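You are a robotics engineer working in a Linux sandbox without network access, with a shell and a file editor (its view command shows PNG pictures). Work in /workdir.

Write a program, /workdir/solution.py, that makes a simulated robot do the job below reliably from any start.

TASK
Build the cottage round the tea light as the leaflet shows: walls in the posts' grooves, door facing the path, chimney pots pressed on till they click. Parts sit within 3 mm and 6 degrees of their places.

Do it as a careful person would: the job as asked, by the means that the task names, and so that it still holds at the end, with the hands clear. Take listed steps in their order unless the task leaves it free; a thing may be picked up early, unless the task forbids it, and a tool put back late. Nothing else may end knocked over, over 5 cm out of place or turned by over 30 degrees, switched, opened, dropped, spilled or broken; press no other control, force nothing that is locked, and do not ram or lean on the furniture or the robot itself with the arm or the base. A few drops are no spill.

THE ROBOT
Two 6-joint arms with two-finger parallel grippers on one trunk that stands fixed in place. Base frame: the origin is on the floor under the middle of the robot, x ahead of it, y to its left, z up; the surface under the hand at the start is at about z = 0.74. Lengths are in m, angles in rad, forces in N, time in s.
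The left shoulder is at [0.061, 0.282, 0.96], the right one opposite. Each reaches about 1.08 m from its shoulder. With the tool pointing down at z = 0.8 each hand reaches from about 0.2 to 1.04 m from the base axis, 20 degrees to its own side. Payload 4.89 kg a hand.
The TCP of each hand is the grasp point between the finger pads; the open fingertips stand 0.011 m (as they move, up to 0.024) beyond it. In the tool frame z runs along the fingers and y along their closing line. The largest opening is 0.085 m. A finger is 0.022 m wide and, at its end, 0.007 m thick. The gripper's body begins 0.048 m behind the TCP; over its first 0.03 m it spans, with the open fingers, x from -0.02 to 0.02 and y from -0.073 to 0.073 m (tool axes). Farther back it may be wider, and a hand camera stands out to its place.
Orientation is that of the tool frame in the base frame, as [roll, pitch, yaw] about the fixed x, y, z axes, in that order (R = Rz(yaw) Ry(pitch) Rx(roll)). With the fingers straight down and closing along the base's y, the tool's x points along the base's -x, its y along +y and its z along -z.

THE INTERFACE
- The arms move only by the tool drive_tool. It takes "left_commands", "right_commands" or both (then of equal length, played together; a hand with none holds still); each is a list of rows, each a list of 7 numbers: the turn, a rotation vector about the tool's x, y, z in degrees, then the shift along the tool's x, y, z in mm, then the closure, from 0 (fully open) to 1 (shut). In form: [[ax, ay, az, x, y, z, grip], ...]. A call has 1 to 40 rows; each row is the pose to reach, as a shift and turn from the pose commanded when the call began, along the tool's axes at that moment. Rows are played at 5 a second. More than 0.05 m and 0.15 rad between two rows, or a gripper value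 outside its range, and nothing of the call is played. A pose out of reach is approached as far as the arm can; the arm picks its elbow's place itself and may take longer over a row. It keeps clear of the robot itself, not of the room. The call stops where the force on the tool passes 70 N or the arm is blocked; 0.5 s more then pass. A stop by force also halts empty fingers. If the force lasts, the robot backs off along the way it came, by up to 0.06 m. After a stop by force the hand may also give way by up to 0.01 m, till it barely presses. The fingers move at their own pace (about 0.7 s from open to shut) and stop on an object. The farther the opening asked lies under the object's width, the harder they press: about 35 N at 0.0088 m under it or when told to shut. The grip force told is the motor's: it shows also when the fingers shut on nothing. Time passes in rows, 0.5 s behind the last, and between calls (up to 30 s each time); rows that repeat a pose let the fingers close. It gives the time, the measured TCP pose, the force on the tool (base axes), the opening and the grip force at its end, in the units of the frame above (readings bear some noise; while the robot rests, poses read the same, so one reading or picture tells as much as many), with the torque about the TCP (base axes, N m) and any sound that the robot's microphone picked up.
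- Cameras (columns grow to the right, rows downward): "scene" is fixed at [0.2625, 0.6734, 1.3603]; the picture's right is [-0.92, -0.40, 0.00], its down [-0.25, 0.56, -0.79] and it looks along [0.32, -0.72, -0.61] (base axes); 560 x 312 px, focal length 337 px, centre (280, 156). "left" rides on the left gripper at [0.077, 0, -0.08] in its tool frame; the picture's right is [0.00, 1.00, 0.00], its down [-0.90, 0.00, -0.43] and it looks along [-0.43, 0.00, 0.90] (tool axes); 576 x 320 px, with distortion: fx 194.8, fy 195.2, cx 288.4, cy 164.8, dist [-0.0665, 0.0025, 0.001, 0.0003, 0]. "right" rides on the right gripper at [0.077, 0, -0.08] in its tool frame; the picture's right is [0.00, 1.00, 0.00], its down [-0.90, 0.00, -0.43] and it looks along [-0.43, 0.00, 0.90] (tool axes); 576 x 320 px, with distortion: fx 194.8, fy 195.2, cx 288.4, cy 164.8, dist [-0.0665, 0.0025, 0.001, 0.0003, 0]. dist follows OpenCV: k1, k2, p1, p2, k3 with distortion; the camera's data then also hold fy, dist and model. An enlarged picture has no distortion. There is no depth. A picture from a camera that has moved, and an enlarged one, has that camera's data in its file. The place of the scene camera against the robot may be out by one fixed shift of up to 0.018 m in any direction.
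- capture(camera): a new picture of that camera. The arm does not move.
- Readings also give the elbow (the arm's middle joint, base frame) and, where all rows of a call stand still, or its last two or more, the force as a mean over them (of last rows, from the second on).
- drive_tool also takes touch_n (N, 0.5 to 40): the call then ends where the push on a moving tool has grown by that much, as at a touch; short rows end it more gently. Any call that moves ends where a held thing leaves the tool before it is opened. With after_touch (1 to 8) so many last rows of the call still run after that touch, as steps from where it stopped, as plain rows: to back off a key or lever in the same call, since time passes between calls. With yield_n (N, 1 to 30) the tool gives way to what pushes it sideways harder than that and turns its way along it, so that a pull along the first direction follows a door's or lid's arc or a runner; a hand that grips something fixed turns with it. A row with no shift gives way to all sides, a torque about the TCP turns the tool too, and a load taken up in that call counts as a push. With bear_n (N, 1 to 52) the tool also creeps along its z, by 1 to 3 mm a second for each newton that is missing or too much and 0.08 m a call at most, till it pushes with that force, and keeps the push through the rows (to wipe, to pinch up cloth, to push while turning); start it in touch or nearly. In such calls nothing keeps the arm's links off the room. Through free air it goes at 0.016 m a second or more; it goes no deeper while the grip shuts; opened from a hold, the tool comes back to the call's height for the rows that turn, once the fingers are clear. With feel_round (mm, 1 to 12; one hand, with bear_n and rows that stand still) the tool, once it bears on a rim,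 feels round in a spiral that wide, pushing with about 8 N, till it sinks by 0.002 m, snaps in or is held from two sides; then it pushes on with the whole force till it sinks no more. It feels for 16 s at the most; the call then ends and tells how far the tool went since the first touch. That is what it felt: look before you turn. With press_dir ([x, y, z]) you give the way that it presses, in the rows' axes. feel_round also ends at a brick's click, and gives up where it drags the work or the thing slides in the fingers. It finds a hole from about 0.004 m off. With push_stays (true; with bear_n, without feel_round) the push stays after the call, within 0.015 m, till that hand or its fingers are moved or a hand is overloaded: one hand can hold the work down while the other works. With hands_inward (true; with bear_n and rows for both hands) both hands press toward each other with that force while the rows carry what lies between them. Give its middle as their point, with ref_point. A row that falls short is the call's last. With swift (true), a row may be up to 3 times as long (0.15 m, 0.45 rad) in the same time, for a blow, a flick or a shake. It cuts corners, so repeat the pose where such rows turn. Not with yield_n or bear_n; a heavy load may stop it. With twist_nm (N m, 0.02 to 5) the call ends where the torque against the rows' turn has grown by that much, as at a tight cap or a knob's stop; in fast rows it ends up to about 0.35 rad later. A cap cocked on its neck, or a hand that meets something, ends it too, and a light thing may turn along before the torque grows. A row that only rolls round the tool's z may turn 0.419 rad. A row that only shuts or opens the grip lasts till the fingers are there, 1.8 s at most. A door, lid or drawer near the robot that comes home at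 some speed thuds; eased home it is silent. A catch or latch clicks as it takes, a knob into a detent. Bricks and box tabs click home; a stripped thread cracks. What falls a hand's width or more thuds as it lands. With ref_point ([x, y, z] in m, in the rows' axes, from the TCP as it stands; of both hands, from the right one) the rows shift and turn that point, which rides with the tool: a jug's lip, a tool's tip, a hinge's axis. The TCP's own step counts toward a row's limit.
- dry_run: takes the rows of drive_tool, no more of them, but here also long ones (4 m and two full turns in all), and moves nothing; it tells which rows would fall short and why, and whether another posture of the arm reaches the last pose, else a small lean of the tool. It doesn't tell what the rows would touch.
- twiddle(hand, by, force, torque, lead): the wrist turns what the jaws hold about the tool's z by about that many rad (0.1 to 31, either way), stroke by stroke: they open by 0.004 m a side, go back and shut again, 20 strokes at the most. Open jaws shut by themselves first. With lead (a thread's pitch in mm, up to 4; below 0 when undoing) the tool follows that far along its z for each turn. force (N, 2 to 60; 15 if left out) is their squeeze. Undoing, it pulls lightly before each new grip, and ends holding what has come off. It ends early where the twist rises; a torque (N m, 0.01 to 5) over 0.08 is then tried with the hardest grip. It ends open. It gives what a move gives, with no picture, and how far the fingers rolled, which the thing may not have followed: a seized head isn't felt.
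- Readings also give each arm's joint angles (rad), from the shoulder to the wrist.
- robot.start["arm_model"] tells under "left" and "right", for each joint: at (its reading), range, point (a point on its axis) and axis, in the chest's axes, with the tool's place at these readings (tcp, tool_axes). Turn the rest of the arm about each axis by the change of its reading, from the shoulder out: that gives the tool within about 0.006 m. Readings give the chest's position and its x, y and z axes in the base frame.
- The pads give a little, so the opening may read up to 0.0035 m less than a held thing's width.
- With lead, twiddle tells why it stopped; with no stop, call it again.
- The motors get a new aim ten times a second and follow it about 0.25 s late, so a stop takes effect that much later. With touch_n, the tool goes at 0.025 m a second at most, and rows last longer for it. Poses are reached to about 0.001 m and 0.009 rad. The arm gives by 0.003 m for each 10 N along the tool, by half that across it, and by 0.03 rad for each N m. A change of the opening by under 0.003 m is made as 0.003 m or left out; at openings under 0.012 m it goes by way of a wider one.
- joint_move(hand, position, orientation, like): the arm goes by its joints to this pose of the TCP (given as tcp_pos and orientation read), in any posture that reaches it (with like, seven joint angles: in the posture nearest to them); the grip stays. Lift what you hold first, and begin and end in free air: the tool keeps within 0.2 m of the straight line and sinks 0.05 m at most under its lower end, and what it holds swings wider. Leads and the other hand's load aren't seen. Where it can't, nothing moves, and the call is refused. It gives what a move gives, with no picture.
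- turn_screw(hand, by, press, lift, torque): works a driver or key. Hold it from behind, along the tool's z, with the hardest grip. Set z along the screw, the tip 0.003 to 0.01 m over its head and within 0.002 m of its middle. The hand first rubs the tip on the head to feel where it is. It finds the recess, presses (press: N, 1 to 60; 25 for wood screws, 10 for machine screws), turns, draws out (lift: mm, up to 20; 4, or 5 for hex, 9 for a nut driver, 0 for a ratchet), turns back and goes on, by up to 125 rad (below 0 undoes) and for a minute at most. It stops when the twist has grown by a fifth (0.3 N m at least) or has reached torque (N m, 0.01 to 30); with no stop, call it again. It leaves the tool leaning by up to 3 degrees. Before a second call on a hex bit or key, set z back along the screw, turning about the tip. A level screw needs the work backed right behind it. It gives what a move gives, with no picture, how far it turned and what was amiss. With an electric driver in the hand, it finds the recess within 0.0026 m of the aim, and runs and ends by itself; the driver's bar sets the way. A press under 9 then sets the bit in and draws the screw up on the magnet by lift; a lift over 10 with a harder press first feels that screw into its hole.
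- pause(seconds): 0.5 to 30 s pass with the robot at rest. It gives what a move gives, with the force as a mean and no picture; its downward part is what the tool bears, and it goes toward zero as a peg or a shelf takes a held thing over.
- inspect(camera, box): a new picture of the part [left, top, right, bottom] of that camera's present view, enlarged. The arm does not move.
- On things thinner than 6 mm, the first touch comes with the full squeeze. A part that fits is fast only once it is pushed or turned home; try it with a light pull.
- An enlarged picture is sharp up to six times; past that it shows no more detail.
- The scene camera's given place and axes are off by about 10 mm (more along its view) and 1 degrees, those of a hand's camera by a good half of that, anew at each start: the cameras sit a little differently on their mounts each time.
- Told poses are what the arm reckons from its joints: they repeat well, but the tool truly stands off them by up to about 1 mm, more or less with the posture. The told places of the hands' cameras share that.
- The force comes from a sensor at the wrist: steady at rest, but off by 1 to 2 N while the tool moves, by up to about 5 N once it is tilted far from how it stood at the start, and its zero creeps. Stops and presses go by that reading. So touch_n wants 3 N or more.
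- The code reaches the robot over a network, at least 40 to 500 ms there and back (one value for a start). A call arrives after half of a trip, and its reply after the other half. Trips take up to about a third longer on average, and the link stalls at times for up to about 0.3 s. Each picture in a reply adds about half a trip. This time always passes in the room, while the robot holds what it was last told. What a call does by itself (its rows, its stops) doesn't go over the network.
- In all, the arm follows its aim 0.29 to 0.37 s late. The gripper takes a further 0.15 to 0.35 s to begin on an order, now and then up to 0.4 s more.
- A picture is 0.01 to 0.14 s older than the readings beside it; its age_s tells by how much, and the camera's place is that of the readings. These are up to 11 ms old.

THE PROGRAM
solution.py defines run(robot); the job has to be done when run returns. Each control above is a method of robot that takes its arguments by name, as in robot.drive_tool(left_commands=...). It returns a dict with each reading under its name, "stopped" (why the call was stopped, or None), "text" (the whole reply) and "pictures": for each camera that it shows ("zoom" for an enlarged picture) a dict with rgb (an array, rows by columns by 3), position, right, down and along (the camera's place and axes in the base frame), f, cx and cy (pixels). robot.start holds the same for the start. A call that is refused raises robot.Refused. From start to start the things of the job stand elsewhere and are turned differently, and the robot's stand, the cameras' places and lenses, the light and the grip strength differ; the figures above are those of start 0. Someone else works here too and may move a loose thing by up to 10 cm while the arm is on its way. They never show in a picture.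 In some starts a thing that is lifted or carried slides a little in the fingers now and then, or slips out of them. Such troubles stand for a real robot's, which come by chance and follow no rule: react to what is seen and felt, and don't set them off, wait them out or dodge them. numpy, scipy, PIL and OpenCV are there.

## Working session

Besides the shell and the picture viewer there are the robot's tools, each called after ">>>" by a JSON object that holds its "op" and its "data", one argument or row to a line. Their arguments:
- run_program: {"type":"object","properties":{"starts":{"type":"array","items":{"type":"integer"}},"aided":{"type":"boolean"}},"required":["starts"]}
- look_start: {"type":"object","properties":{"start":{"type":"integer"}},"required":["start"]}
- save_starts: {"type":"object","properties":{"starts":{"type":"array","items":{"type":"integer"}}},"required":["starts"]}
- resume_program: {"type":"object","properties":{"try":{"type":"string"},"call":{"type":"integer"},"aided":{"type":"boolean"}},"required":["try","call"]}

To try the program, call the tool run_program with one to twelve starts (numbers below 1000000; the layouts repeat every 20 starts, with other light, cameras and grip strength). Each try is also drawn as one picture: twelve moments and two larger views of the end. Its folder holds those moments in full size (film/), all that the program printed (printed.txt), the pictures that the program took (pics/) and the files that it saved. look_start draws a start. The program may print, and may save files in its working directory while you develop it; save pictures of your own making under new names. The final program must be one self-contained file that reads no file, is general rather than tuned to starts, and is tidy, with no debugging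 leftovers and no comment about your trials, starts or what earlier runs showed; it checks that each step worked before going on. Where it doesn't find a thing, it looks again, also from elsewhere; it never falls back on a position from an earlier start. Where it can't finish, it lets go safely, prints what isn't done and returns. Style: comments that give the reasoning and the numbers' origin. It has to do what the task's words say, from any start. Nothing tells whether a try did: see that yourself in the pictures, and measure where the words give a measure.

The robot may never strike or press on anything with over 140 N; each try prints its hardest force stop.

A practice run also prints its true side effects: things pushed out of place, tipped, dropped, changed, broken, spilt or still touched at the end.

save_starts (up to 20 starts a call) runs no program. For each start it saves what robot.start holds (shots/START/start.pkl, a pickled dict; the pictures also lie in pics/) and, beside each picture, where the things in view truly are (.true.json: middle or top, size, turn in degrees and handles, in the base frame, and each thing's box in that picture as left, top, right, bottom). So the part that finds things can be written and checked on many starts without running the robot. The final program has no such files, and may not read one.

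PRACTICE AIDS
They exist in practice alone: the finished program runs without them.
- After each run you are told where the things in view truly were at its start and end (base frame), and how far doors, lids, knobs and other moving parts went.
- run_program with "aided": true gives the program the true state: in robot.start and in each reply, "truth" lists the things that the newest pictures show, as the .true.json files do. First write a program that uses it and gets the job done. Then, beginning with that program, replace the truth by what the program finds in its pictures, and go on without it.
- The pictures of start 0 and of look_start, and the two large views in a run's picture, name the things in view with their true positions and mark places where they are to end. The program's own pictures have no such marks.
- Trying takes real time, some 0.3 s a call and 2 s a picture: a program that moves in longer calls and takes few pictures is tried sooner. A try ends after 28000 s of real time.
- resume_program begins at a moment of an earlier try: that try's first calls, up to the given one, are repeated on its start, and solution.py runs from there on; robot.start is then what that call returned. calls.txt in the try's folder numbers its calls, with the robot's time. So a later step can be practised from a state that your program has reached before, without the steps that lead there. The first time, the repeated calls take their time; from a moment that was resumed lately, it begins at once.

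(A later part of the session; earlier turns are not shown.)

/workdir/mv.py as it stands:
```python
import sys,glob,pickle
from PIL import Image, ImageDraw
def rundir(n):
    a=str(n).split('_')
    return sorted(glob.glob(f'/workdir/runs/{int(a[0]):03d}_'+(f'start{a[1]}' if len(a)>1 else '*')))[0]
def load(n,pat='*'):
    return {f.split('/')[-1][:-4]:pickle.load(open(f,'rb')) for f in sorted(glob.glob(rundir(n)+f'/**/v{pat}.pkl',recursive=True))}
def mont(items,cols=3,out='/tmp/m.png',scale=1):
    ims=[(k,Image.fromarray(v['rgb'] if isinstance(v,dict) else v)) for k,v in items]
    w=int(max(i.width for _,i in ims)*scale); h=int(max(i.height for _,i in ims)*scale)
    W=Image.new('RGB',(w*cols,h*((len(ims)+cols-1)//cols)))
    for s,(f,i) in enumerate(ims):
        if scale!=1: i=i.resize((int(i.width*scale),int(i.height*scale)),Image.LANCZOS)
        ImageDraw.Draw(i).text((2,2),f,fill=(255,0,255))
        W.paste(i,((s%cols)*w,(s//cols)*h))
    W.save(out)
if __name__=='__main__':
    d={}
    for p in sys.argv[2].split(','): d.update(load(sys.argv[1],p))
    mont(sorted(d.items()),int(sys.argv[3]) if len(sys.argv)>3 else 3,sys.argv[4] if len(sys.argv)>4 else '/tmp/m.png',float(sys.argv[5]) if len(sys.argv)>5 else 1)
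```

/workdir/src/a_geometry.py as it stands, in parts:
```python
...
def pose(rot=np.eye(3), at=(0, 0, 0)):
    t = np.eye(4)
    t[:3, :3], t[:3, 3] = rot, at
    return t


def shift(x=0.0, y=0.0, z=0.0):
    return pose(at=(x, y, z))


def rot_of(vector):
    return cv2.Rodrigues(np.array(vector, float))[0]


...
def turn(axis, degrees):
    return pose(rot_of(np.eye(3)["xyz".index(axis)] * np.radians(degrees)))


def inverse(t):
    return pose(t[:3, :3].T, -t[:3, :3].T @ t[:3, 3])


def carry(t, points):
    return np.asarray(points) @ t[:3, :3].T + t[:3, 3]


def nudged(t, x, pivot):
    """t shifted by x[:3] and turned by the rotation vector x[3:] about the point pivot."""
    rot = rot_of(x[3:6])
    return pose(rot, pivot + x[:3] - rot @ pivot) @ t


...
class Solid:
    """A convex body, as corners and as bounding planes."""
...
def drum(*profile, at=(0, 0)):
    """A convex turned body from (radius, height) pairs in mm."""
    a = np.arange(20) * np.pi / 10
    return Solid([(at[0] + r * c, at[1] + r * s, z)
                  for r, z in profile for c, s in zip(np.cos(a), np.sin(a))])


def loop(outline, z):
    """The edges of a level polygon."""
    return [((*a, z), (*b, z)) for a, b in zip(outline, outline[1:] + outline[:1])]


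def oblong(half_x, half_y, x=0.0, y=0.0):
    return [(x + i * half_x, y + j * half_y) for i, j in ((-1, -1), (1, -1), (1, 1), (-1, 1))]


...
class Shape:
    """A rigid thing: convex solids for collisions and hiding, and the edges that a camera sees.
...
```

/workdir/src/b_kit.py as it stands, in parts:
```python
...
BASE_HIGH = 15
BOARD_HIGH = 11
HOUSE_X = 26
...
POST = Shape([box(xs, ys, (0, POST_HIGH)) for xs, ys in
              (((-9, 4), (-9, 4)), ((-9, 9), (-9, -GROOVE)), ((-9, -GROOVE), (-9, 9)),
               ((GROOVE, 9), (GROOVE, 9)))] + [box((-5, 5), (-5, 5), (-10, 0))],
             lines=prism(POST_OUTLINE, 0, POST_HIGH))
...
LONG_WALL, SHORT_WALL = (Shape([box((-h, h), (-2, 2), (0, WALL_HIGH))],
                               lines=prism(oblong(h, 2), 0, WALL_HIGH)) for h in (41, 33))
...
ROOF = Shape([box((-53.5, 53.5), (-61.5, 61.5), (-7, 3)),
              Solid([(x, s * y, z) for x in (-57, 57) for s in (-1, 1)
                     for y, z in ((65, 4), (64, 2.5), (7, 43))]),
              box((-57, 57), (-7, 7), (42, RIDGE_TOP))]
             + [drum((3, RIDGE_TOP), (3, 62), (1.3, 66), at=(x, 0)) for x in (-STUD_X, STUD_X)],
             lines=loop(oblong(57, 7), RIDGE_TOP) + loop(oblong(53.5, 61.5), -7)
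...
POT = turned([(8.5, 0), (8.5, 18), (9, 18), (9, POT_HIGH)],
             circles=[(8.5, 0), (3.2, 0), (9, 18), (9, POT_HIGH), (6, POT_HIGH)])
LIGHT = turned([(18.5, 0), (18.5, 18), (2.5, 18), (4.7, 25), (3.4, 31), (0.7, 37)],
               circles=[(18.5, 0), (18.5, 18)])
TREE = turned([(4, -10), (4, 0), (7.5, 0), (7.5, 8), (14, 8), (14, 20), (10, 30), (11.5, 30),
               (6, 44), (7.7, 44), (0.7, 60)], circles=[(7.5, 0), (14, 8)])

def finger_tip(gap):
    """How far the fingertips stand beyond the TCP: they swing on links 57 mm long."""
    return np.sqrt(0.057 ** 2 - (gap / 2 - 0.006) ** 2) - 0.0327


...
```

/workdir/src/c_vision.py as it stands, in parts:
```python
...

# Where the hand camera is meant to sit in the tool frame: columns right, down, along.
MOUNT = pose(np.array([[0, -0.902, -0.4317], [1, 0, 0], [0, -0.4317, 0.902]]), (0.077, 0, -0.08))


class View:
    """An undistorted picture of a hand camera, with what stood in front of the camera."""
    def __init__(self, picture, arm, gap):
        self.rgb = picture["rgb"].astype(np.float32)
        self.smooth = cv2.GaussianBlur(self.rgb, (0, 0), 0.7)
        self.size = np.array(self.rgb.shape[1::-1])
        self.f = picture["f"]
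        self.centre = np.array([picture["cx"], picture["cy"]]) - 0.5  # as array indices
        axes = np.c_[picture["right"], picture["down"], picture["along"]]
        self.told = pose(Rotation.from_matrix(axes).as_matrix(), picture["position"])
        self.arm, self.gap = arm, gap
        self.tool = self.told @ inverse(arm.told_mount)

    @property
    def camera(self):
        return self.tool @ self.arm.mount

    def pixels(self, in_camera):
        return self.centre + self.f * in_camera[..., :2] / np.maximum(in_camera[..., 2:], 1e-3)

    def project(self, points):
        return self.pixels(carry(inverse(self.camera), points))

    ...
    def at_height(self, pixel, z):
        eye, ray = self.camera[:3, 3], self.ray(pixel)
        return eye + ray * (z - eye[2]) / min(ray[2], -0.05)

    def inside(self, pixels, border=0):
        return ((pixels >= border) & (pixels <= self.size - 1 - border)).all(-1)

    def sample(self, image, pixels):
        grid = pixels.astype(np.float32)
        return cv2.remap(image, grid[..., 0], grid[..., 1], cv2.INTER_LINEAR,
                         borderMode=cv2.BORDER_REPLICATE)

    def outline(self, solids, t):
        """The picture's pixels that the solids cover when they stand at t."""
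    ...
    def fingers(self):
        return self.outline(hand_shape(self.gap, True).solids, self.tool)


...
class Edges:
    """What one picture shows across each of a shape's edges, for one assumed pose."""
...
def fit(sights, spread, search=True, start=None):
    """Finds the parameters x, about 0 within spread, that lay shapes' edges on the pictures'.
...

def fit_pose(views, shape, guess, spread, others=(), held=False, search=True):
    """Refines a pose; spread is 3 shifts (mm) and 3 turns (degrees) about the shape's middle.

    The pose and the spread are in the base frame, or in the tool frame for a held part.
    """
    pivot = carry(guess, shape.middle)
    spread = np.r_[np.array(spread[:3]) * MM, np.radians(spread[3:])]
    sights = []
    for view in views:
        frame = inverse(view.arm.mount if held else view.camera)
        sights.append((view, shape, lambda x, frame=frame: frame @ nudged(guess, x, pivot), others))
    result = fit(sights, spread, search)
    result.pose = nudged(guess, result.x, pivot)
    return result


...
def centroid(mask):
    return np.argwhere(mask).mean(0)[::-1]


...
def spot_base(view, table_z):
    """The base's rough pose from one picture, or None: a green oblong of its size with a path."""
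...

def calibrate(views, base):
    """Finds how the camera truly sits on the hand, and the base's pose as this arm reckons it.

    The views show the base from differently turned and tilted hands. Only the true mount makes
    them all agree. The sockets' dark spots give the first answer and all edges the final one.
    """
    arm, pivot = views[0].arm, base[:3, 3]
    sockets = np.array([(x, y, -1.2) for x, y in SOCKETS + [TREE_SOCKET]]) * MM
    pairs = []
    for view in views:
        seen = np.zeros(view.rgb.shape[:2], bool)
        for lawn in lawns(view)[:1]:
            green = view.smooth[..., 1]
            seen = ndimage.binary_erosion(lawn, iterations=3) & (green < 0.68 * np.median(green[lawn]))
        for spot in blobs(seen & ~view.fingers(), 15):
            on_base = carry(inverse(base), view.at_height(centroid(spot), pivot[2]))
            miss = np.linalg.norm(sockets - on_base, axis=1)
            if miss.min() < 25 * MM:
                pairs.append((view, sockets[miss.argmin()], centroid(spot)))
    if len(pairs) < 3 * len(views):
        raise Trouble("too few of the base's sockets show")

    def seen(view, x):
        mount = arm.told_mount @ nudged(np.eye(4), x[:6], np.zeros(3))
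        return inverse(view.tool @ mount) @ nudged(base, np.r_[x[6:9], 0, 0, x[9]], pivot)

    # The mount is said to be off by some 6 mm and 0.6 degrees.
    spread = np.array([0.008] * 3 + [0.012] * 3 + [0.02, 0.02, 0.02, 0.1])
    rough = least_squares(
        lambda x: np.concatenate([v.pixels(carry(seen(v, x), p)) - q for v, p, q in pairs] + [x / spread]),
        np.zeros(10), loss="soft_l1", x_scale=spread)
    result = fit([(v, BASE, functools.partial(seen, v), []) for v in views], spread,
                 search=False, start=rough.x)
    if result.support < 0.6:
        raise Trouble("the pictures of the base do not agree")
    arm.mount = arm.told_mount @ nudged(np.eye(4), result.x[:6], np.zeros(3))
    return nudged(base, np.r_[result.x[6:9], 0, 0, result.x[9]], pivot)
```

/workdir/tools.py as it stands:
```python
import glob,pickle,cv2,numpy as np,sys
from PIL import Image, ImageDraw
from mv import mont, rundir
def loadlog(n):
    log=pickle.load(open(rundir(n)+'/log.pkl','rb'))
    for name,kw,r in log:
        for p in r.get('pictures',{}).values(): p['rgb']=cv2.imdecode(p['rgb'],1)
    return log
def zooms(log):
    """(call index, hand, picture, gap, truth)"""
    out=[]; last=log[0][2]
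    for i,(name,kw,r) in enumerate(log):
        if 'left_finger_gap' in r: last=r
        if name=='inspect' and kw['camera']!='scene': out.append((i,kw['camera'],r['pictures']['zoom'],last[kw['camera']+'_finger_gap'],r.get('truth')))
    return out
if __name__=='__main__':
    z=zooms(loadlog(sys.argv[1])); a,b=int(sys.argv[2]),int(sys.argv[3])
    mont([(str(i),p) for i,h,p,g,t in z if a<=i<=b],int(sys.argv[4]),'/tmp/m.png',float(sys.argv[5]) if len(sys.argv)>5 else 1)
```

View /tmp/m.png

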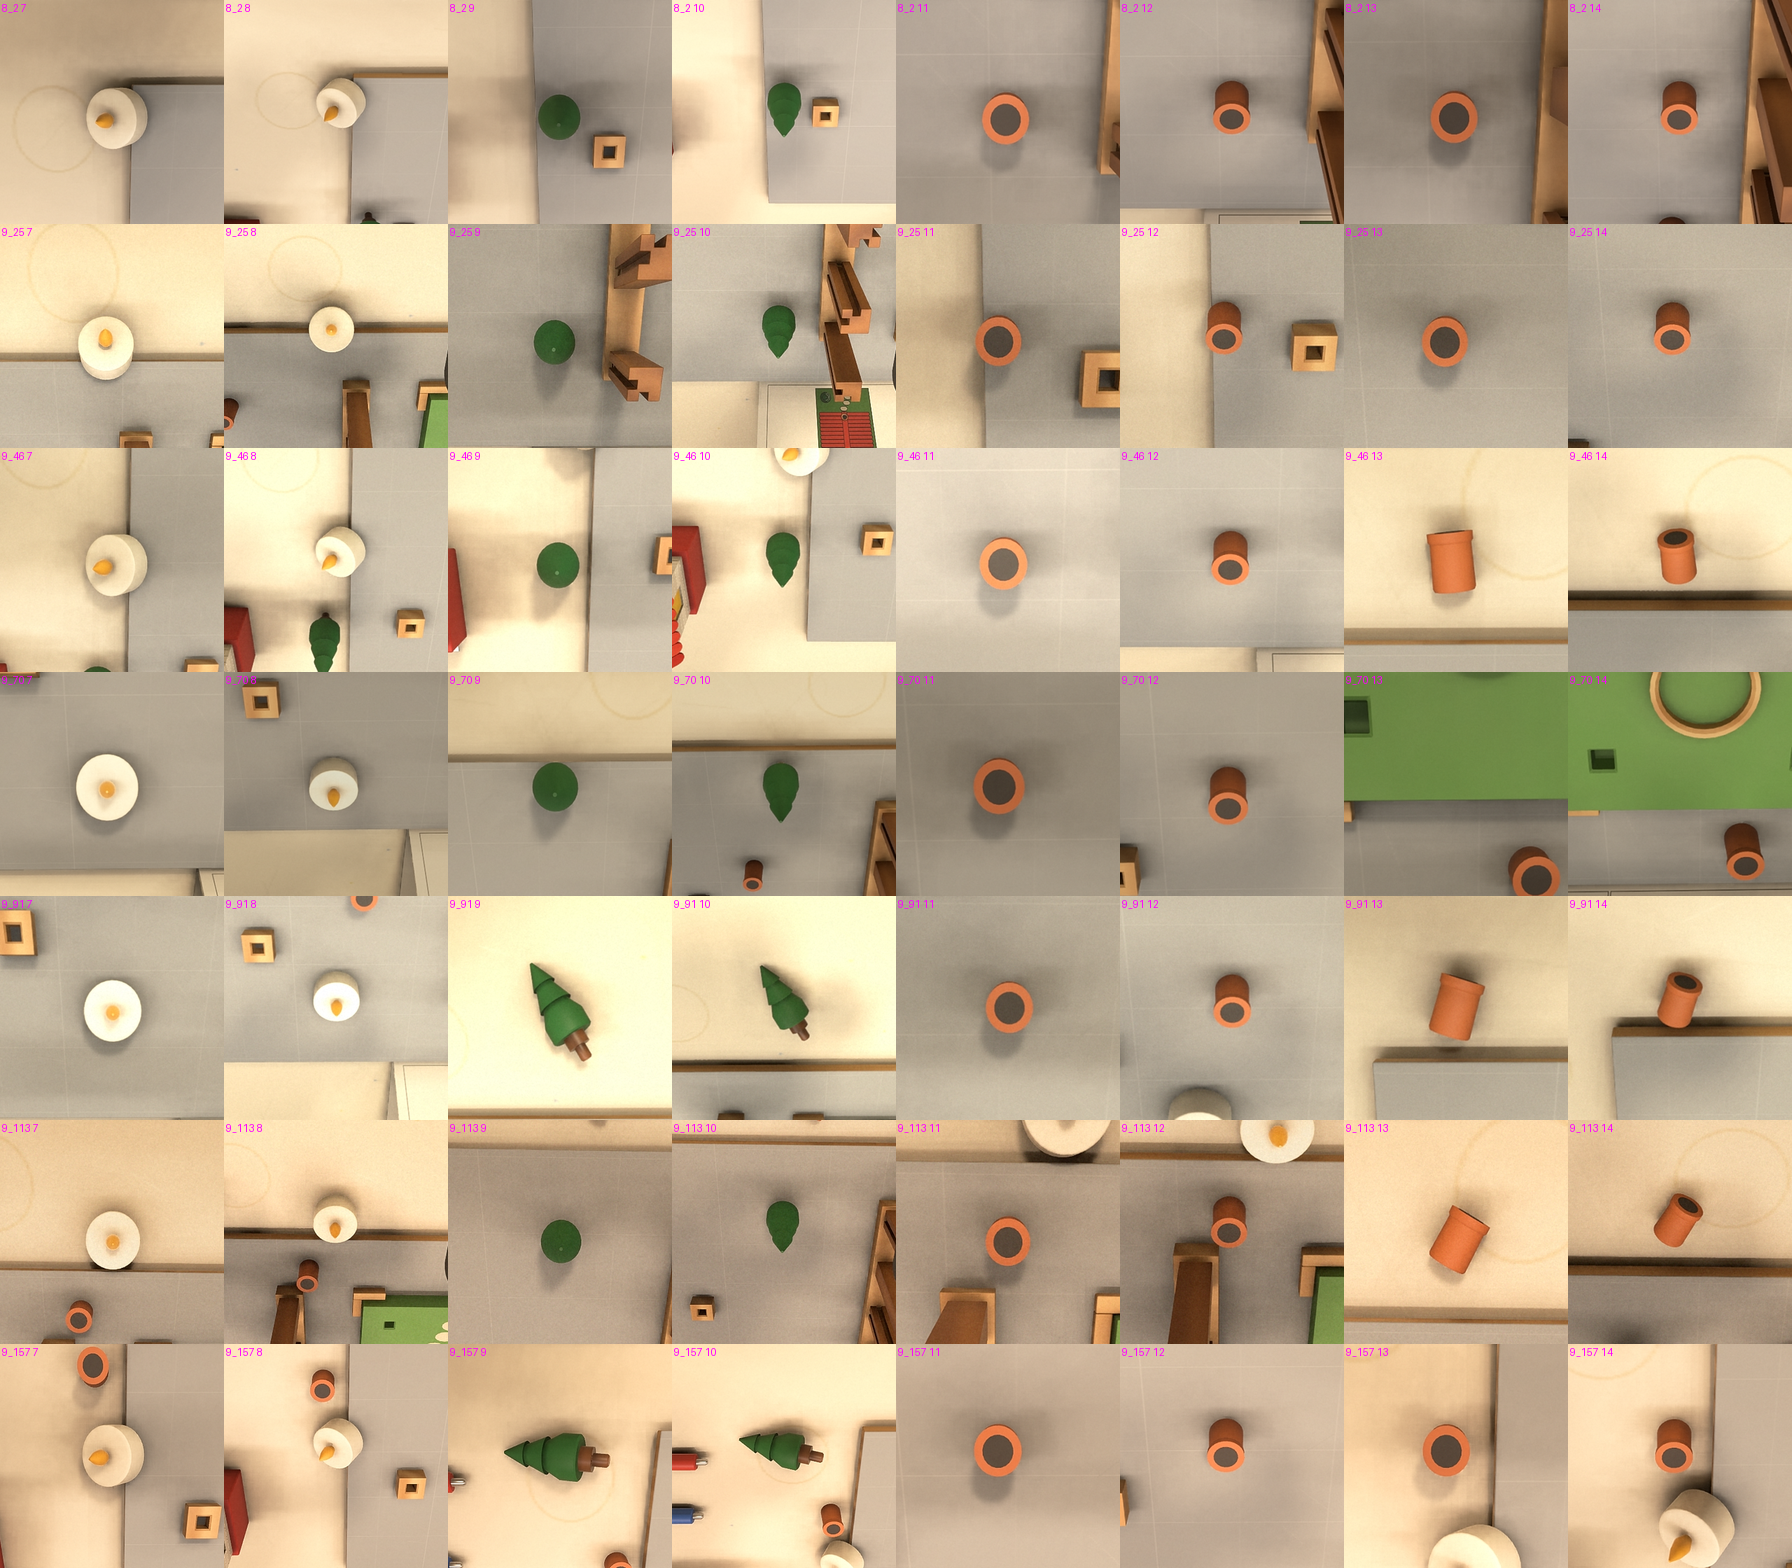

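```bash
cd /workdir && python3 - <<'EOF'
import re
p='src/c_vision.py'; s=open(p).read()
s=s.replace('''        axes = np.c_[picture["right"], picture["down"], picture["along"]]
        self.told = pose(Rotation.from_matrix(axes).as_matrix(), picture["position"])
        self.arm, self.gap = arm, gap
        self.tool = self.told @ inverse(arm.told_mount)

''','''        self.arm, self.gap = arm, gap
        self.reckoned = camera_pose(picture) @ inverse(arm.told_mount)
        self.mend = np.eye(4)  # see anchor()

    @property
    def tool(self):
        return self.mend @ self.arm.frame @ self.reckoned

''')
s=s.replace('''# Where the hand camera is meant to sit in the tool frame: columns right, down, along.
MOUNT = pose(np.array([[0, -0.902, -0.4317], [1, 0, 0], [0, -0.4317, 0.902]]), (0.077, 0, -0.08))

''','''def camera_pose(picture):
    axes = np.c_[picture["right"], picture["down"], picture["along"]]
    return pose(Rotation.from_matrix(axes).as_matrix(), picture["position"])

''')
s=s.replace('''def calibrate(views, base):
    """Finds how the camera truly sits on the hand, and the base's pose as this arm reckons it.
''','''def calibrate(views):
    """Finds how the camera truly sits on the hand, and sets the arm's work frame on the base.
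''')
s=s.replace("    arm, pivot = views[0].arm, base[:3, 3]\n","    arm, origin = views[0].arm, np.zeros(3)\n")
s=s.replace('''            on_base = carry(inverse(base), view.at_height(centroid(spot), pivot[2]))
            miss = np.linalg.norm(sockets - on_base, axis=1)
''','''            miss = np.linalg.norm(sockets - view.at_height(centroid(spot), 0.0), axis=1)
''')
s=s.replace('''    def seen(view, x):
        mount = arm.told_mount @ nudged(np.eye(4), x[:6], np.zeros(3))
        return inverse(view.tool @ mount) @ nudged(base, np.r_[x[6:9], 0, 0, x[9]], pivot)
''','''    def mount(x):
        return arm.told_mount @ nudged(np.eye(4), x[:6], origin)

    def base(x):
        return nudged(np.eye(4), np.r_[x[6:9], 0, 0, x[9]], origin)

    def seen(view, x):
        return inverse(view.tool @ mount(x)) @ base(x)
''')
s=s.replace('''    arm.mount = arm.told_mount @ nudged(np.eye(4), result.x[:6], np.zeros(3))
    return nudged(base, np.r_[result.x[6:9], 0, 0, result.x[9]], pivot)''','''    arm.mount, arm.frame = mount(result.x), inverse(base(result.x)) @ arm.frame

    # The board round the base is a neutral grey, which gives this camera's colour cast.
    round_base = np.array([(x, y, -BASE_HIGH) for x in range(-145, 146, 5) for y in range(-120, 121, 5)
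                           if abs(x) > 110 or abs(y) > 90]) * MM
    greys = []
    for view in views:
        pixels = view.project(round_base)
        greys.append(view.sample(view.smooth, pixels[view.inside(pixels)][None])[0] + 1)
    greys = np.vstack(greys)
    arm.grey = np.median(greys / greys[:, 1:2], axis=0)''')
s=s.replace('''def fit_pose(views, shape, guess, spread, others=(), held=False, search=True):
    """Refines a pose; spread is 3 shifts (mm) and 3 turns (degrees) about the shape's middle.

    The pose and the spread are in the base frame, or in the tool frame for a held part.
    """
    pivot = carry(guess, shape.middle)
    spread = np.r_[np.array(spread[:3]) * MM, np.radians(spread[3:])]
    sights = []
    for view in views:
        frame = inverse(view.arm.mount if held else view.camera)
        sights.append((view, shape, lambda x, frame=frame: frame @ nudged(guess, x, pivot), others))
    result = fit(sights, spread, search)
    result.pose = nudged(guess, result.x, pivot)
    return result
''','''def fit_pose(views, shape, guess, spread, others=(), axes=None, search=True):
    """Refines a pose; spread is 3 shifts (mm) and 3 turns (degrees).

    The shifts run along the frame axes and the turns go about it. Left out, that frame is the
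    shape's own, moved to its middle.
    """
    axes = guess @ pose(at=shape.middle) if axes is None else axes
    local = inverse(axes) @ guess

    def placed(x):
        return axes @ pose(rot_of(x[3:]), x[:3]) @ local

    sights = [(view, shape, lambda x, back=inverse(view.camera): back @ placed(x), others)
              for view in views]
    result = fit(sights, np.r_[np.array(spread[:3]) * MM, np.radians(spread[3:])], search)
    result.pose = placed(result.x)
    return result
''')
open(p,'w').write(s)

p='src/b_kit.py'; s=open(p).read()
s=s.replace('''def finger_tip(gap):''','''# The board holds the base, a rack of posts, slots for the walls and an empty stand. The leaflet
# leans behind it and is loose, so nothing may brush it.
BOARD_Z, TABLE_Z = -BASE_HIGH, -BASE_HIGH - BOARD_HIGH
RACK = [(x, -140, -3) for x in (-90, -32, 26, 84)]
SLOTS = [(x, 158, BOARD_Z) for x in (-110, -35, 45, 110)]
TABLE = Shape([box((-900, 900), (-1200, 1200), (-200, TABLE_Z)),
               box((-155, 155), (-380, 380), (-200, BOARD_Z))])
HOLDERS = Shape([box((-91.7, 91.7), (-71.7, 71.7), (BOARD_Z, 0)),
                 drum((23, 0), (23, 6), at=(HOUSE_X, 0)),
                 box((-104, 98), (-151, -129), (BOARD_Z, -3)),
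                 box((20, 40), (-335, -315), (BOARD_Z, -3))]
                + [box((i * 68, i * 99), (j * 48, j * 79), (BOARD_Z, -3))
                   for i in (-1, 1) for j in (-1, 1)]
                + [box((x - 8, x + 8), (y - 47, y + 47), (BOARD_Z, -3)) for x, y, _ in SLOTS])
LEAFLET = Shape([Solid([(x, y, z) for y in (-210, 210)
                        for x, z in ((160, TABLE_Z), (345, 240), (350, 240), (350, TABLE_Z))])])


def finger_tip(gap):''')
open(p,'w').write(s)
EOF
cat > off.py <<'EOF'
"""offline helpers: loads src/*.py into this namespace"""
import glob,sys,time,pickle
for f in sorted(glob.glob('/workdir/src/*.py')): exec(compile(open(f).read(),f,'exec'))
from tools import loadlog,zooms
from mv import mont,load
np.set_printoptions(suppress=True,precision=3,linewidth=160)
class FakeArm:
    def __init__(s,start,side):
        tool=pose(Rotation.from_euler('xyz',start[side+'_orientation']).as_matrix(),start[side+'_tcp_pos'])
        s.told_mount=inverse(tool)@camera_pose(start['pictures'][side]); s.mount=s.told_mount.copy(); s.frame=np.eye(4); s.grey=np.ones(3); s.side=side
def overlay(view,items,scale=2,crop=None,wires=()):
    im=cv2.resize(view.rgb.astype(np.uint8),None,fx=scale,fy=scale,interpolation=cv2.INTER_CUBIC); allp=[]
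    for shape,t in wires:
        for so in shape.solids:
            h=ConvexHull(so.corners); P=carry(inverse(view.camera)@t,so.corners)
            for f,(simp,nb) in enumerate(zip(h.simplices,h.neighbors)):
                for k in range(3):
                    if abs(h.equations[f,:3]@h.equations[nb[k],:3])<0.99:
                        a,b=P[np.delete(simp,k)]
                        if min(a[2],b[2])>0.01: cv2.line(im,*[tuple(np.round((view.pixels(q)+0.5)*scale-0.5).astype(int).tolist()) for q in (a,b)],(0,0,255),1)
    for shape,t in items:
        e=Edges(view,shape,inverse(view.camera)@t,[],0.0); allp.append(e.pixels)
        for p in e.pixels: 
            q=np.round((p+0.5)*scale-0.5).astype(int); im[q[1],q[0]]=(0,255,255); im[q[1]+1,q[0]]=(0,0,255)
    if crop:
        allp=np.vstack(allp); c=((allp.min(0)+allp.max(0))/2*scale).astype(int) if len(allp) else np.array(im.shape[1::-1])//2
        x0=int(np.clip(c[0]-crop[0]//2,0,max(0,im.shape[1]-crop[0]))); y0=int(np.clip(c[1]-crop[1]//2,0,max(0,im.shape[0]-crop[1])))
        im=im[y0:y0+crop[1],x0:x0+crop[0]]
    return im
DATA=['8_2','9_25','9_46','9_70','9_91','9_113','9_157']
def ready(run):
    """views (work frame), arms, truth things with 'at' in mm in the true B frame"""
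    log=loadlog(run); z=zooms(log); arms={h:FakeArm(log[0][2],h) for h in('left','right')}
    views=[View(p,arms[h],g) for i,h,p,g,t in z]
    seen={}
    for i,h,p,g,t in z:
        for q in t or []: seen[(q['name'],tuple(q['centre']))]=q
    post=sorted([t['centre'] for t in seen.values() if 'post' in t['name']])[0]; B=np.array([post[0]+0.09,post[1]+0.14,0.766])
    for t in seen.values(): t['at']=(np.array(t['centre'])-B)*1000
    import os; c=f'/tmp/cal_{run}.pkl'
    if os.path.exists(c):
        for h,d in pickle.load(open(c,'rb')).items(): arms[h].__dict__.update(d)
    else:
        arms['right'].frame=inverse(spot_base(views[0],0.74)); calibrate(views[1:5])
        arms['left'].frame=arms['right'].frame; calibrate(views[-8:-4])
        pickle.dump({h:a.__dict__ for h,a in arms.items()},open(c,'wb'))
    return views,arms,list(seen.values())
EOF
cat > t4.py <<'EOF'
from off import *
for run in DATA:
    views,arms,truth=ready(run); print(run,arms['right'].grey,arms['left'].grey)
views,arms,truth=ready('9_70')
I=np.eye(4); W=[(HOLDERS,I),(LEAFLET,I),(Shape(TABLE.solids[1:]),I)]
mont([(str(k),overlay(views[k],[],1.5,wires=W)) for k in (0,6,2,-9,-4,-3)],2,'/tmp/m.png',1)
EOF
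python3 t4.py
```

```text
8_2 [1.086 1.    0.904] [1.088 1.    0.865]
9_25 [1.073 1.    0.882] [1.096 1.    0.886]
9_46 [1.067 1.    0.887] [1.115 1.    0.862]
9_70 [1.078 1.    0.875] [1.14  1.    0.835]
9_91 [1.068 1.    0.876] [1.105 1.    0.87 ]
9_113 [1.144 1.    0.849] [1.084 1.    0.863]
9_157 [1.134 1.    0.86 ] [1.019 1.    0.906]
```

View /tmp/m.png

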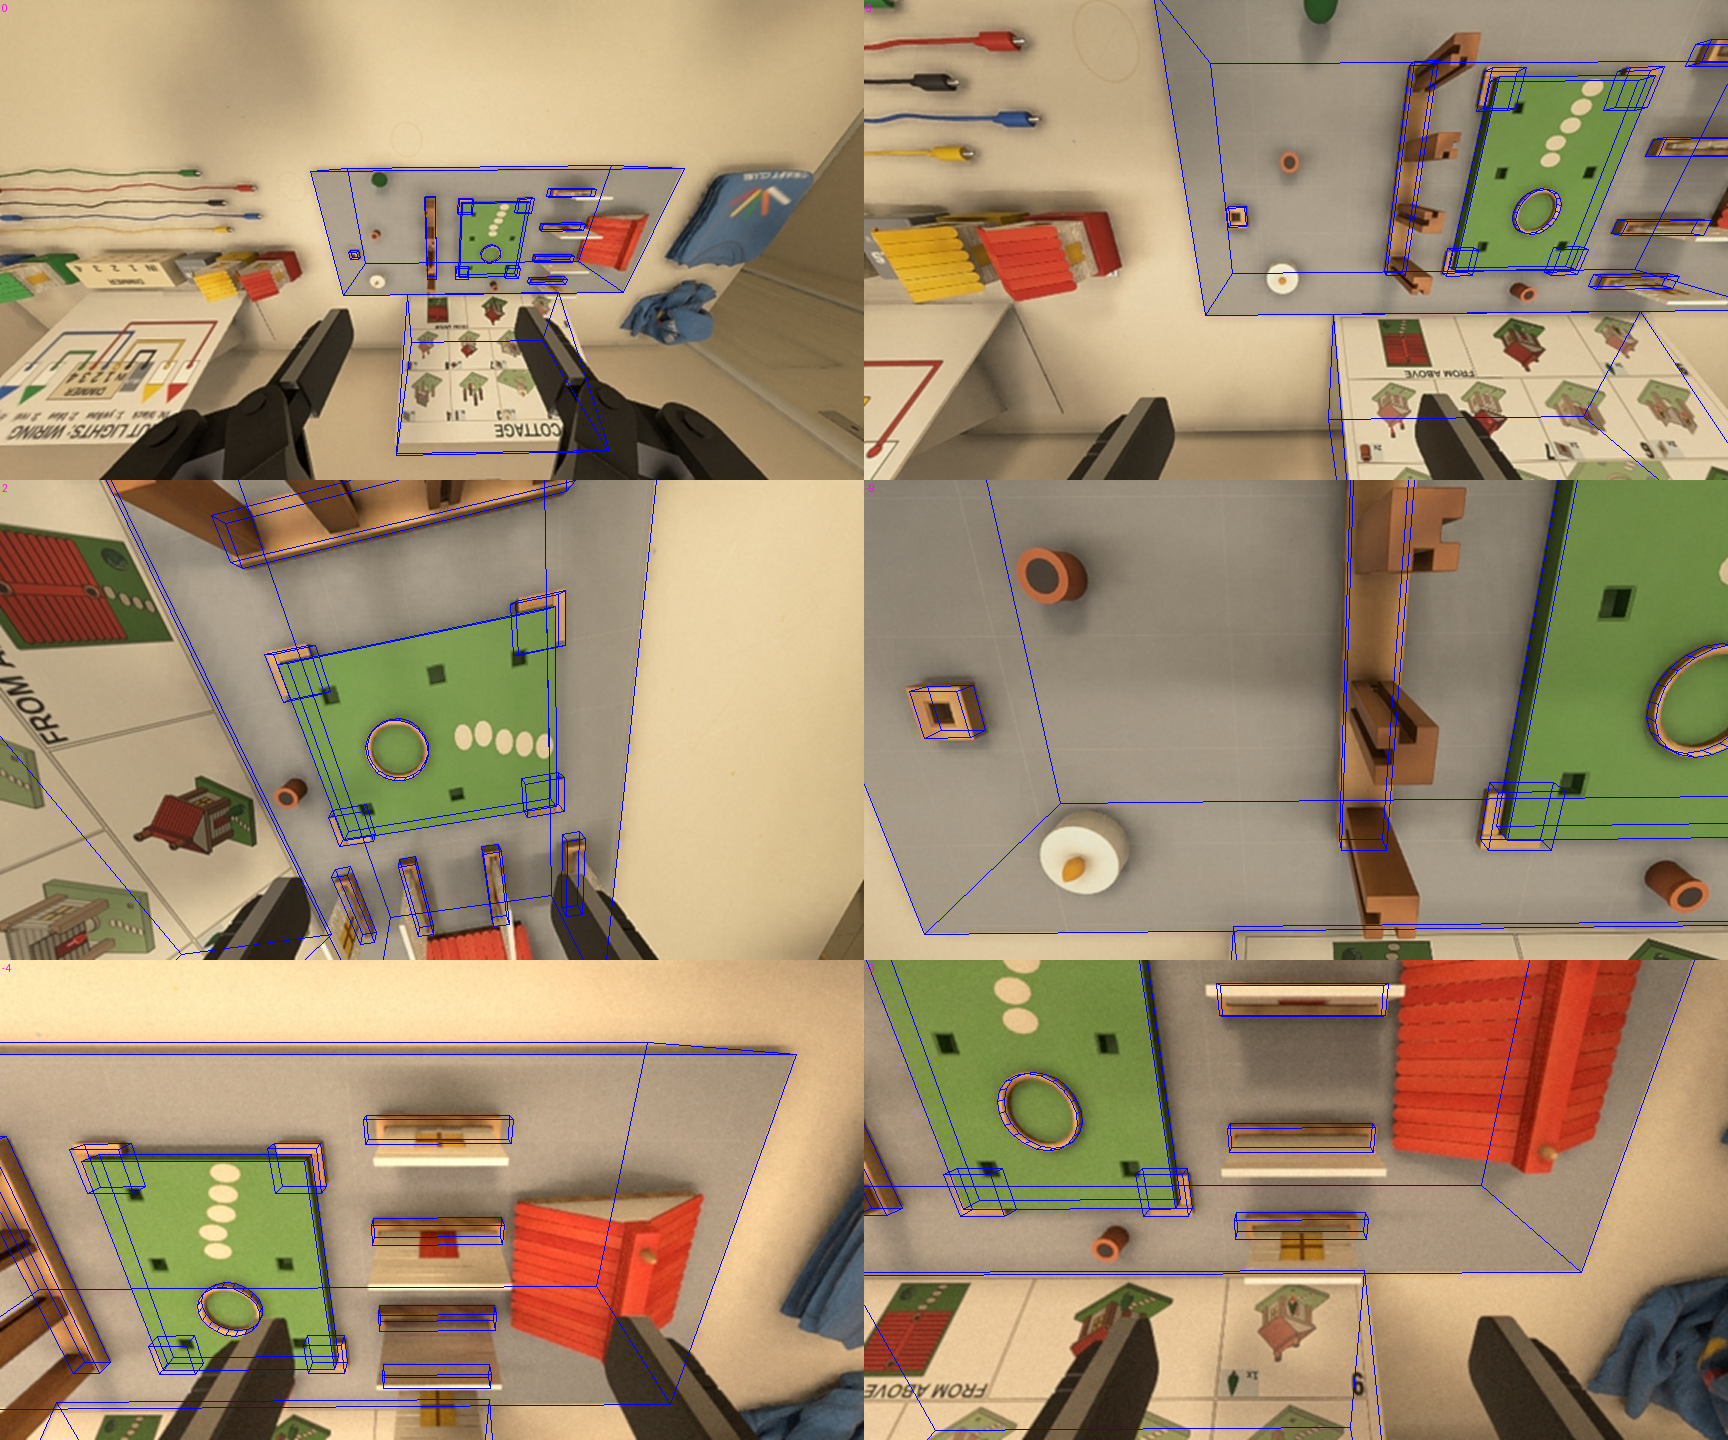

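```bash
cd /workdir && sed -i 's/box((-104, 98), (-151, -129), (BOARD_Z, -3))/box((-105, 99), (-154, -126), (BOARD_Z, -3))/' src/b_kit.py && cat > t4.py <<'EOF'
from off import *
import collections
I=np.eye(4); ims=[]; stats=collections.defaultdict(list)
def grab(name,view,solids,T,minus=None,er=2):
    m=ndimage.binary_erosion(view.outline(solids,T),iterations=er)&~view.fingers()
    if minus is not None: m&=~minus
    if m.sum()>10:
        c=(view.smooth[m]+3)/view.arm.grey; stats[name].append(np.c_[np.log(c[:,0]/c[:,1]),np.log(c[:,1]/c[:,2]),c[:,1]][np.random.permutation(len(c))[:300]])
for run in DATA:
    views,arms,truth=ready(run); line=run
    posts=[(POST,shift(*np.array(p)*MM)@turn('z',y)) for p,y in zip(RACK,(-90,0,180,-90))]
    for i,(sh,T) in enumerate(posts):
        r=fit_pose(views[-10:-8],POST,T,[1,1,1,1,1,2],others=posts[:i]+posts[i+1:]); line+=f' P{(r.x[:3]*1000).round(1)}{r.support:.2f}'
        grab('post',views[-10+i//2],POST.solids[:4],r.pose)
        if run=='9_70' and i in(1,2): ims.append(('post',overlay(views[-10+i//2],[(POST,r.pose)],3,(430,430))))
    print(line); line=run
    walls=[(sh,shift(*np.array(p)*MM)@turn('z',90)) for p,sh in zip(SLOTS,(SHORT_WALL,LONG_WALL,LONG_WALL,SHORT_WALL))]
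    for i,(sh,T) in enumerate(walls):
        r=fit_pose(views[-4:-2],sh,T,[2,1,1,2,0.5,1],others=walls[:i]+walls[i+1:]+[(HOLDERS,I)]); line+=f' W{(r.x[:3]*1000).round(1)}{r.support:.2f}'
        if i==2: grab('wall',views[-4],[box((-38,38),(-2,2),(15,72))],r.pose)
        if i==1: grab('door',views[-4],[box((-9,9),(-2,2),(17,40))],r.pose,er=1)
        if run=='9_70' and i in(1,2): ims.append(('wall',overlay(views[-4],[(sh,r.pose)],3,(430,430))))
    print(line)
    t=[t for t in truth if 'roof' in t['name']][0]
    T=shift(t['at'][0]*MM,t['at'][1]*MM,-8*MM)@turn('z',t['yaw']+90)
    r=fit_pose(views[-2:],ROOF,T,[2,2,2,1,1,2],others=walls); print('  roof',(r.x[:3]*1000).round(1),np.degrees(r.x[3:]).round(1),round(r.support,2))
    grab('roof',views[-2],ROOF.solids[1:3],r.pose)
    if run in('9_70','9_25'): ims+=[('roof',overlay(v,[(ROOF,r.pose)],2,(430,430))) for v in views[-2:]]
    for t in truth:
        for key,sh,z0 in(('pot',POT,11),('tea',LIGHT,18.5),('tree',TREE,25)):
            if key in t['name'] and t['tilt']==0:
                T=shift(*(t['at']-[0,0,z0])*MM)
                for v in views[5:-10]:
                    if v.inside(v.project(T[:3,3]),30):
                        if key=='tea': grab('flame',v,sh.solids[1:],T,er=1); grab('wax',v,sh.solids[:1],T,v.outline(sh.solids[1:],T))
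                        elif key=='pot': grab('pot',v,sh.solids,T,ndimage.binary_dilation(v.outline([drum((6.5,21.9),(6.5,22))],T)),er=1)
                        else: grab('tree',v,sh.solids[2:],T)
    grab('lawn',views[2],[box((-10,80),(25,38),(-1,0))],I); grab('tan',views[6],[box((-65,-55),(-152,-128),(-4,-3))],I,er=1)
    grab('table',views[5],[box((-300,-250),(-300,0),(-27,-26))],I); grab('board',views[5],[box((-145,-110),(-90,90),(-16,-15))],I)
for k,v in stats.items():
    v=np.vstack(v); print(f'{k:6s}','R/G',np.percentile(v[:,0],[2,15,50,85,98]).round(2),'G/B',np.percentile(v[:,1],[2,15,50,85,98]).round(2),'G',np.percentile(v[:,2],[2,50,98]).round())
mont(ims,4,'/tmp/m.png',1)
EOF
python3 t4.py
```

```text
8_2 P[0.  1.5 0.2]0.84 P[ 0.2 -0.  -0.9]0.93 P[-0.4  0.1 -1. ]0.90 P[ 0.1  0.4 -0.5]0.95
8_2 W[ 0.1  1.4 -0. ]0.86 W[ 0.1  0.9 -1. ]0.90 W[ 0.2  0.3 -0.6]0.89 W[-0.  -0.2  0.1]0.85
  roof [ 1.7 -0.6 -4.6] [-0.2  0.5  0.4] 0.8
9_25 P[0.1 0.3 0.1]0.84 P[ 0.3 -0.1 -0.8]0.91 P[-0.4  0.2 -0.6]0.89 P[-0.1  0.3 -0.5]0.96
9_25 W[-0.6  0.6  0. ]0.80 W[-0.2  1.2 -0.3]0.86 W[-0.2  0.1 -0.1]0.85 W[-0.2  0.3 -0. ]0.77
  roof [ 0.8  0.1 -4.4] [0.2 0.9 0.1] 0.75
9_46 P[-0.1 -0.  -0.1]0.85 P[-0.9  0.2 -1.5]0.94 P[ 1.  -0.1 -0.7]0.86 P[ 0.5 -1.  -1.1]0.96
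9_46 W[0.4 0.9 0. ]0.81 W[ 0.4 -0.7 -0.4]0.83 W[ 0.4 -0.1 -0.2]0.85 W[ 0.1 -0.7 -0.3]0.75
  roof [ 0.   3.1 -4.1] [ 0.3  0.2 -0.5] 0.72
9_70 P[-0.3  0.5 -1.6]0.88 P[ 0.  -0.1 -0.4]0.87 P[-0.4 -0.  -1.4]0.82 P[ 0.   0.3 -0.8]0.82
9_70 W[0.  1.3 0. ]0.82 W[ 0.1  2.1 -0.3]0.90 W[ 0.1  0.4 -0.2]0.87 W[0.1 0.3 0. ]0.76
  roof [-0.9  0.  -4.1] [ 0.1 -0.7 -0.1] 0.8
9_91 P[0.1 0.5 0.4]0.80 P[ 0.5 -0.2 -1.5]0.91 P[-0.3  0.1 -0.6]0.89 P[ 0.1  0.4 -1. ]0.93
9_91 W[ 0.6  0.8 -0.2]0.87 W[ 0.6  1.5 -0.3]0.88 W[ 0.3  0.1 -0.1]0.85 W[-0.1 -0.3 -0. ]0.80
  roof [ 1.7  2.1 -3.1] [0.8 0.9 0.4] 0.74
9_113 P[0.1 0.5 0.3]0.84 P[ 0.5 -0.1 -0.7]0.92 P[-0.5  0.1 -0.6]0.90 P[-0.   0.4 -0.5]0.95
9_113 W[-0.1  0.7  0. ]0.81 W[-0.3  2.1 -0. ]0.89 W[-0.1  0.7  0.1]0.89 W[-0.1  0.6 -0.2]0.80
  roof [-0.7  0.2 -3.6] [ 0.5 -0.8  0.1] 0.78
9_157 P[ 0.2  0.7 -0.5]0.85 P[ 0.  -0.2 -1. ]0.92 P[ 0.1  0.2 -0.6]0.90 P[ 0.1 -0.1 -0.5]0.96
9_157 W[-0.2  1.7  0.3]0.80 W[-0.   1.4 -0. ]0.87 W[-0.   0.  -0.4]0.86 W[-0.2 -0.1 -0.4]0.79
  roof [ 0.4 -0.7 -4.2] [-0.4  0.4 -0. ] 0.76
post   R/G [0.3  0.33 0.37 0.43 0.5 ] G/B [0.21 0.28 0.37 0.59 0.71] G [ 38.  98. 157.]
door   R/G [0.89 1.02 1.09 1.19 1.24] G/B [0.36 0.48 0.53 0.59 0.8 ] G [29. 46. 63.]
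wall   R/G [0.06 0.08 0.1  0.13 0.17] G/B [0.11 0.14 0.16 0.17 0.18] G [ 91. 113. 139.]
roof   R/G [0.74 0.95 1.04 1.15 1.29] G/B [0.22 0.31 0.38 0.48 0.58] G [34. 60. 92.]
tree   R/G [-0.63 -0.6  -0.54 -0.43 -0.17] G/B [0.31 0.51 0.6  0.65 0.7 ] G [ 65.  86. 111.]
pot    R/G [0.19 0.43 0.51 0.56 0.61] G/B [0.11 0.32 0.39 0.52 0.62] G [ 39. 102. 171.]
lawn   R/G [-0.32 -0.31 -0.29 -0.28 -0.25] G/B [0.48 0.5  0.51 0.54 0.56] G [137. 158. 191.]
tan    R/G [0.17 0.22 0.26 0.28 0.29] G/B [0.22 0.31 0.36 0.39 0.41] G [ 91. 115. 170.]
table  R/G [-0.07 -0.05  0.02  0.04  0.05] G/B [0.01 0.08 0.1  0.11 0.12] G [194. 225. 258.]
board  R/G [-0.01 -0.01 -0.    0.    0.01] G/B [-0.01 -0.    0.    0.01  0.01] G [155. 176. 218.]
flame  R/G [0.06 0.16 0.24 0.31 0.33] G/B [0.19 0.36 0.66 0.91 1.06] G [119. 168. 220.]
wax    R/G [-0.08 -0.07 -0.04  0.02  0.08] G/B [-0.13 -0.08  0.01  0.07  0.17] G [127. 235. 258.]
```

View /tmp/m.png

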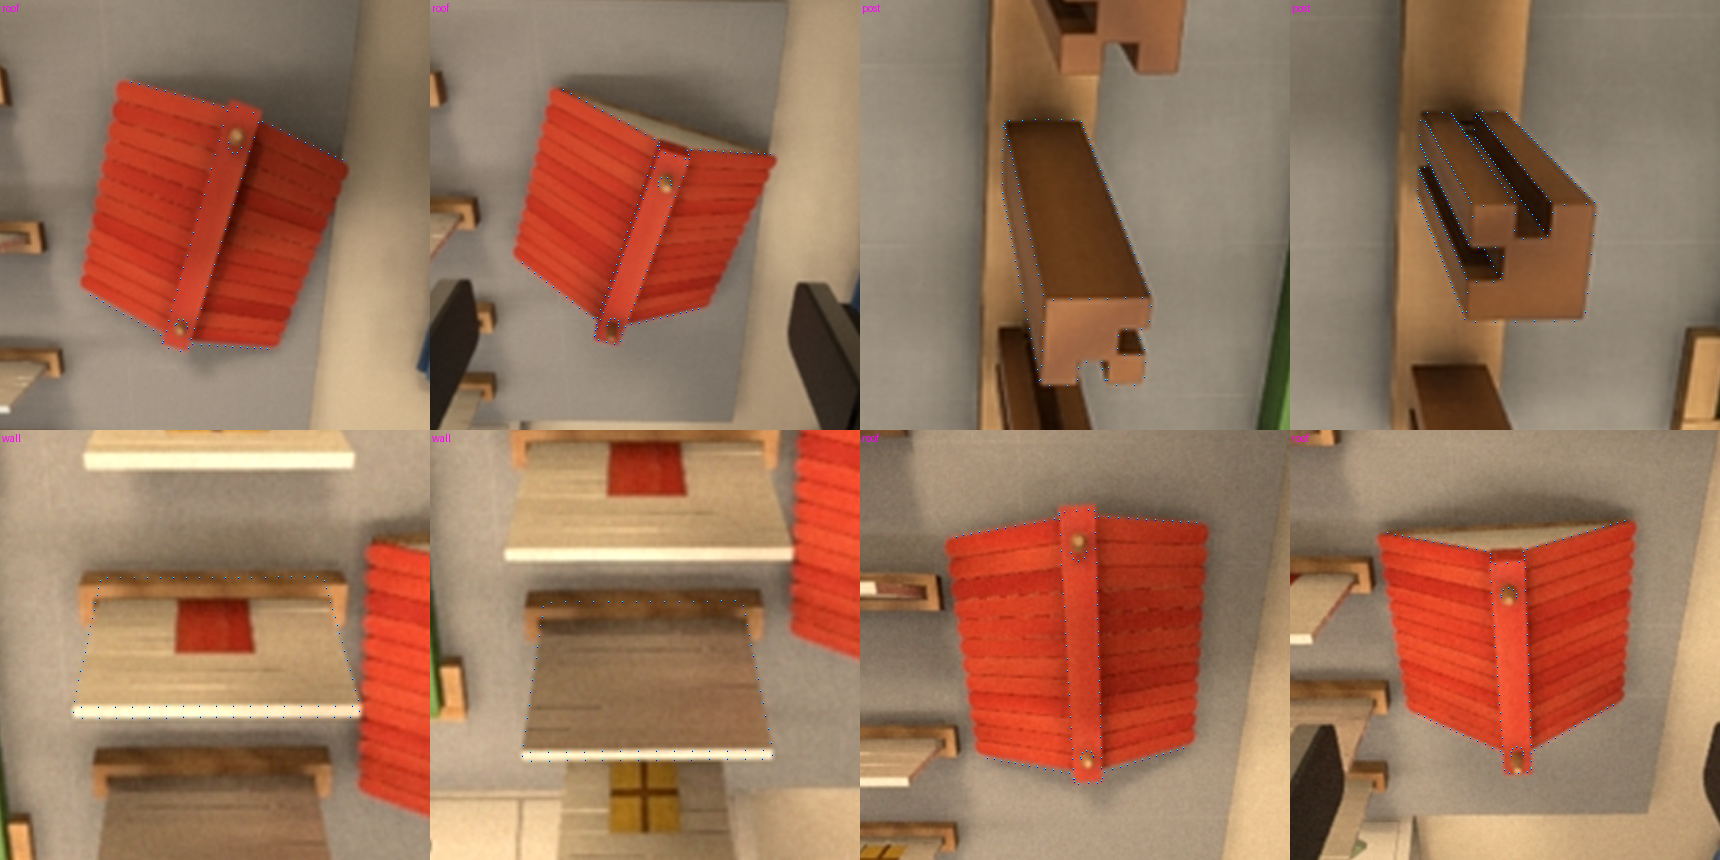

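```bash
cd /workdir && cat > t4.py <<'EOF'
from off import *
I=np.eye(4)
ims=[]
for run in DATA:
    views,arms,truth=ready(run)
    t=[t for t in truth if 'roof' in t['name']][0]
    T=shift(t['at'][0]*MM,t['at'][1]*MM,-8*MM)@turn('z',t['yaw']+90)
    out=run+f" tilt{t['tilt']} top{t['foot_top_z']}"
    T=fit_pose(views[-2:],ROOF,T,[2,2,2,0,0,2]).pose; T[2,3]=-8*MM
    vs=views[-2:]+views[-4:-2]
    for name,L in (('ridge',loop(oblong(57,7),57)),('gable',[((x, s * 7, 43), (x, s * 61, 6.7)) for x in (-57, 57) for s in (-1, 1)]),('frame',loop(oblong(53.5, 61.5), -7))):
        sh=Shape(ROOF.solids,lines=L)
        r=fit_pose(vs,sh,T,[1,1,4,0,0,0.5]); out+=f' {name}{(r.x[:3]*1000).round(1)}{r.support:.2f}'
    print(out)
d=load(4); print([k for k in d if 'roof' in k]); d5=load(5); print([k for k in d5 if 'roof' in k])
mont([(k,v) for k,v in {**d,**d5}.items() if 'roof' in k and '_z' in k],3,'/tmp/m.png',1)
EOF
python3 t4.py
```

```text
8_2 tilt0 top[0.751, 0.824] ridge[-1.1  0.2 -2.4]0.88 gable[-0.   0.3 -5. ]0.75 frame[ 1.  -0.9  1.2]0.90
9_25 tilt0 top[0.751, 0.824] ridge[-0.8 -0.3 -1.9]0.89 gable[-0.1  0.8 -4.9]0.65 frame[-0.  -0.1 -0.5]0.94
9_46 tilt0 top[0.751, 0.824] ridge[-0.1 -0.7 -2.9]0.81 gable[-0.2  2.3 -6. ]0.72 frame[-0.4  0.  -1.7]0.91
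9_70 tilt0 top[0.751, 0.824] ridge[ 0.9  0.  -1.9]0.90 gable[ 0.1 -0.4 -4.5]0.72 frame[-0.7 -0.   5.2]0.95
9_91 tilt0 top[0.751, 0.824] ridge[-1.  -0.7 -1.9]0.85 gable[-0.1  1.7 -4.7]0.62 frame[-0.4 -0.2 -1.9]0.98
9_113 tilt0 top[0.751, 0.824] ridge[ 0.6 -0.3 -2.1]0.90 gable[-0.4 -0.5 -4.6]0.81 frame[-0.6 -0.   6.7]0.89
9_157 tilt0 top[0.751, 0.824] ridge[-0.3  0.6 -2.3]0.87 gable[ 0.5  0.9 -4.5]0.77 frame[ 1.4 -1.   3.2]0.94
['v029_roof', 'v030_roof_z1.8', 'v031_roof', 'v032_roof_z1.8', 'v033_roof', 'v034_roof_z1.8']
['v042_roof_own', 'v043_roof_own_z2', 'v044_roof', 'v045_roof_z2', 'v046_roof_end_own', 'v047_roof_end_own_z2', 'v048_roof_end', 'v049_roof_end_z2', 'v050_roof_under', 'v051_roof_under_z2']
```

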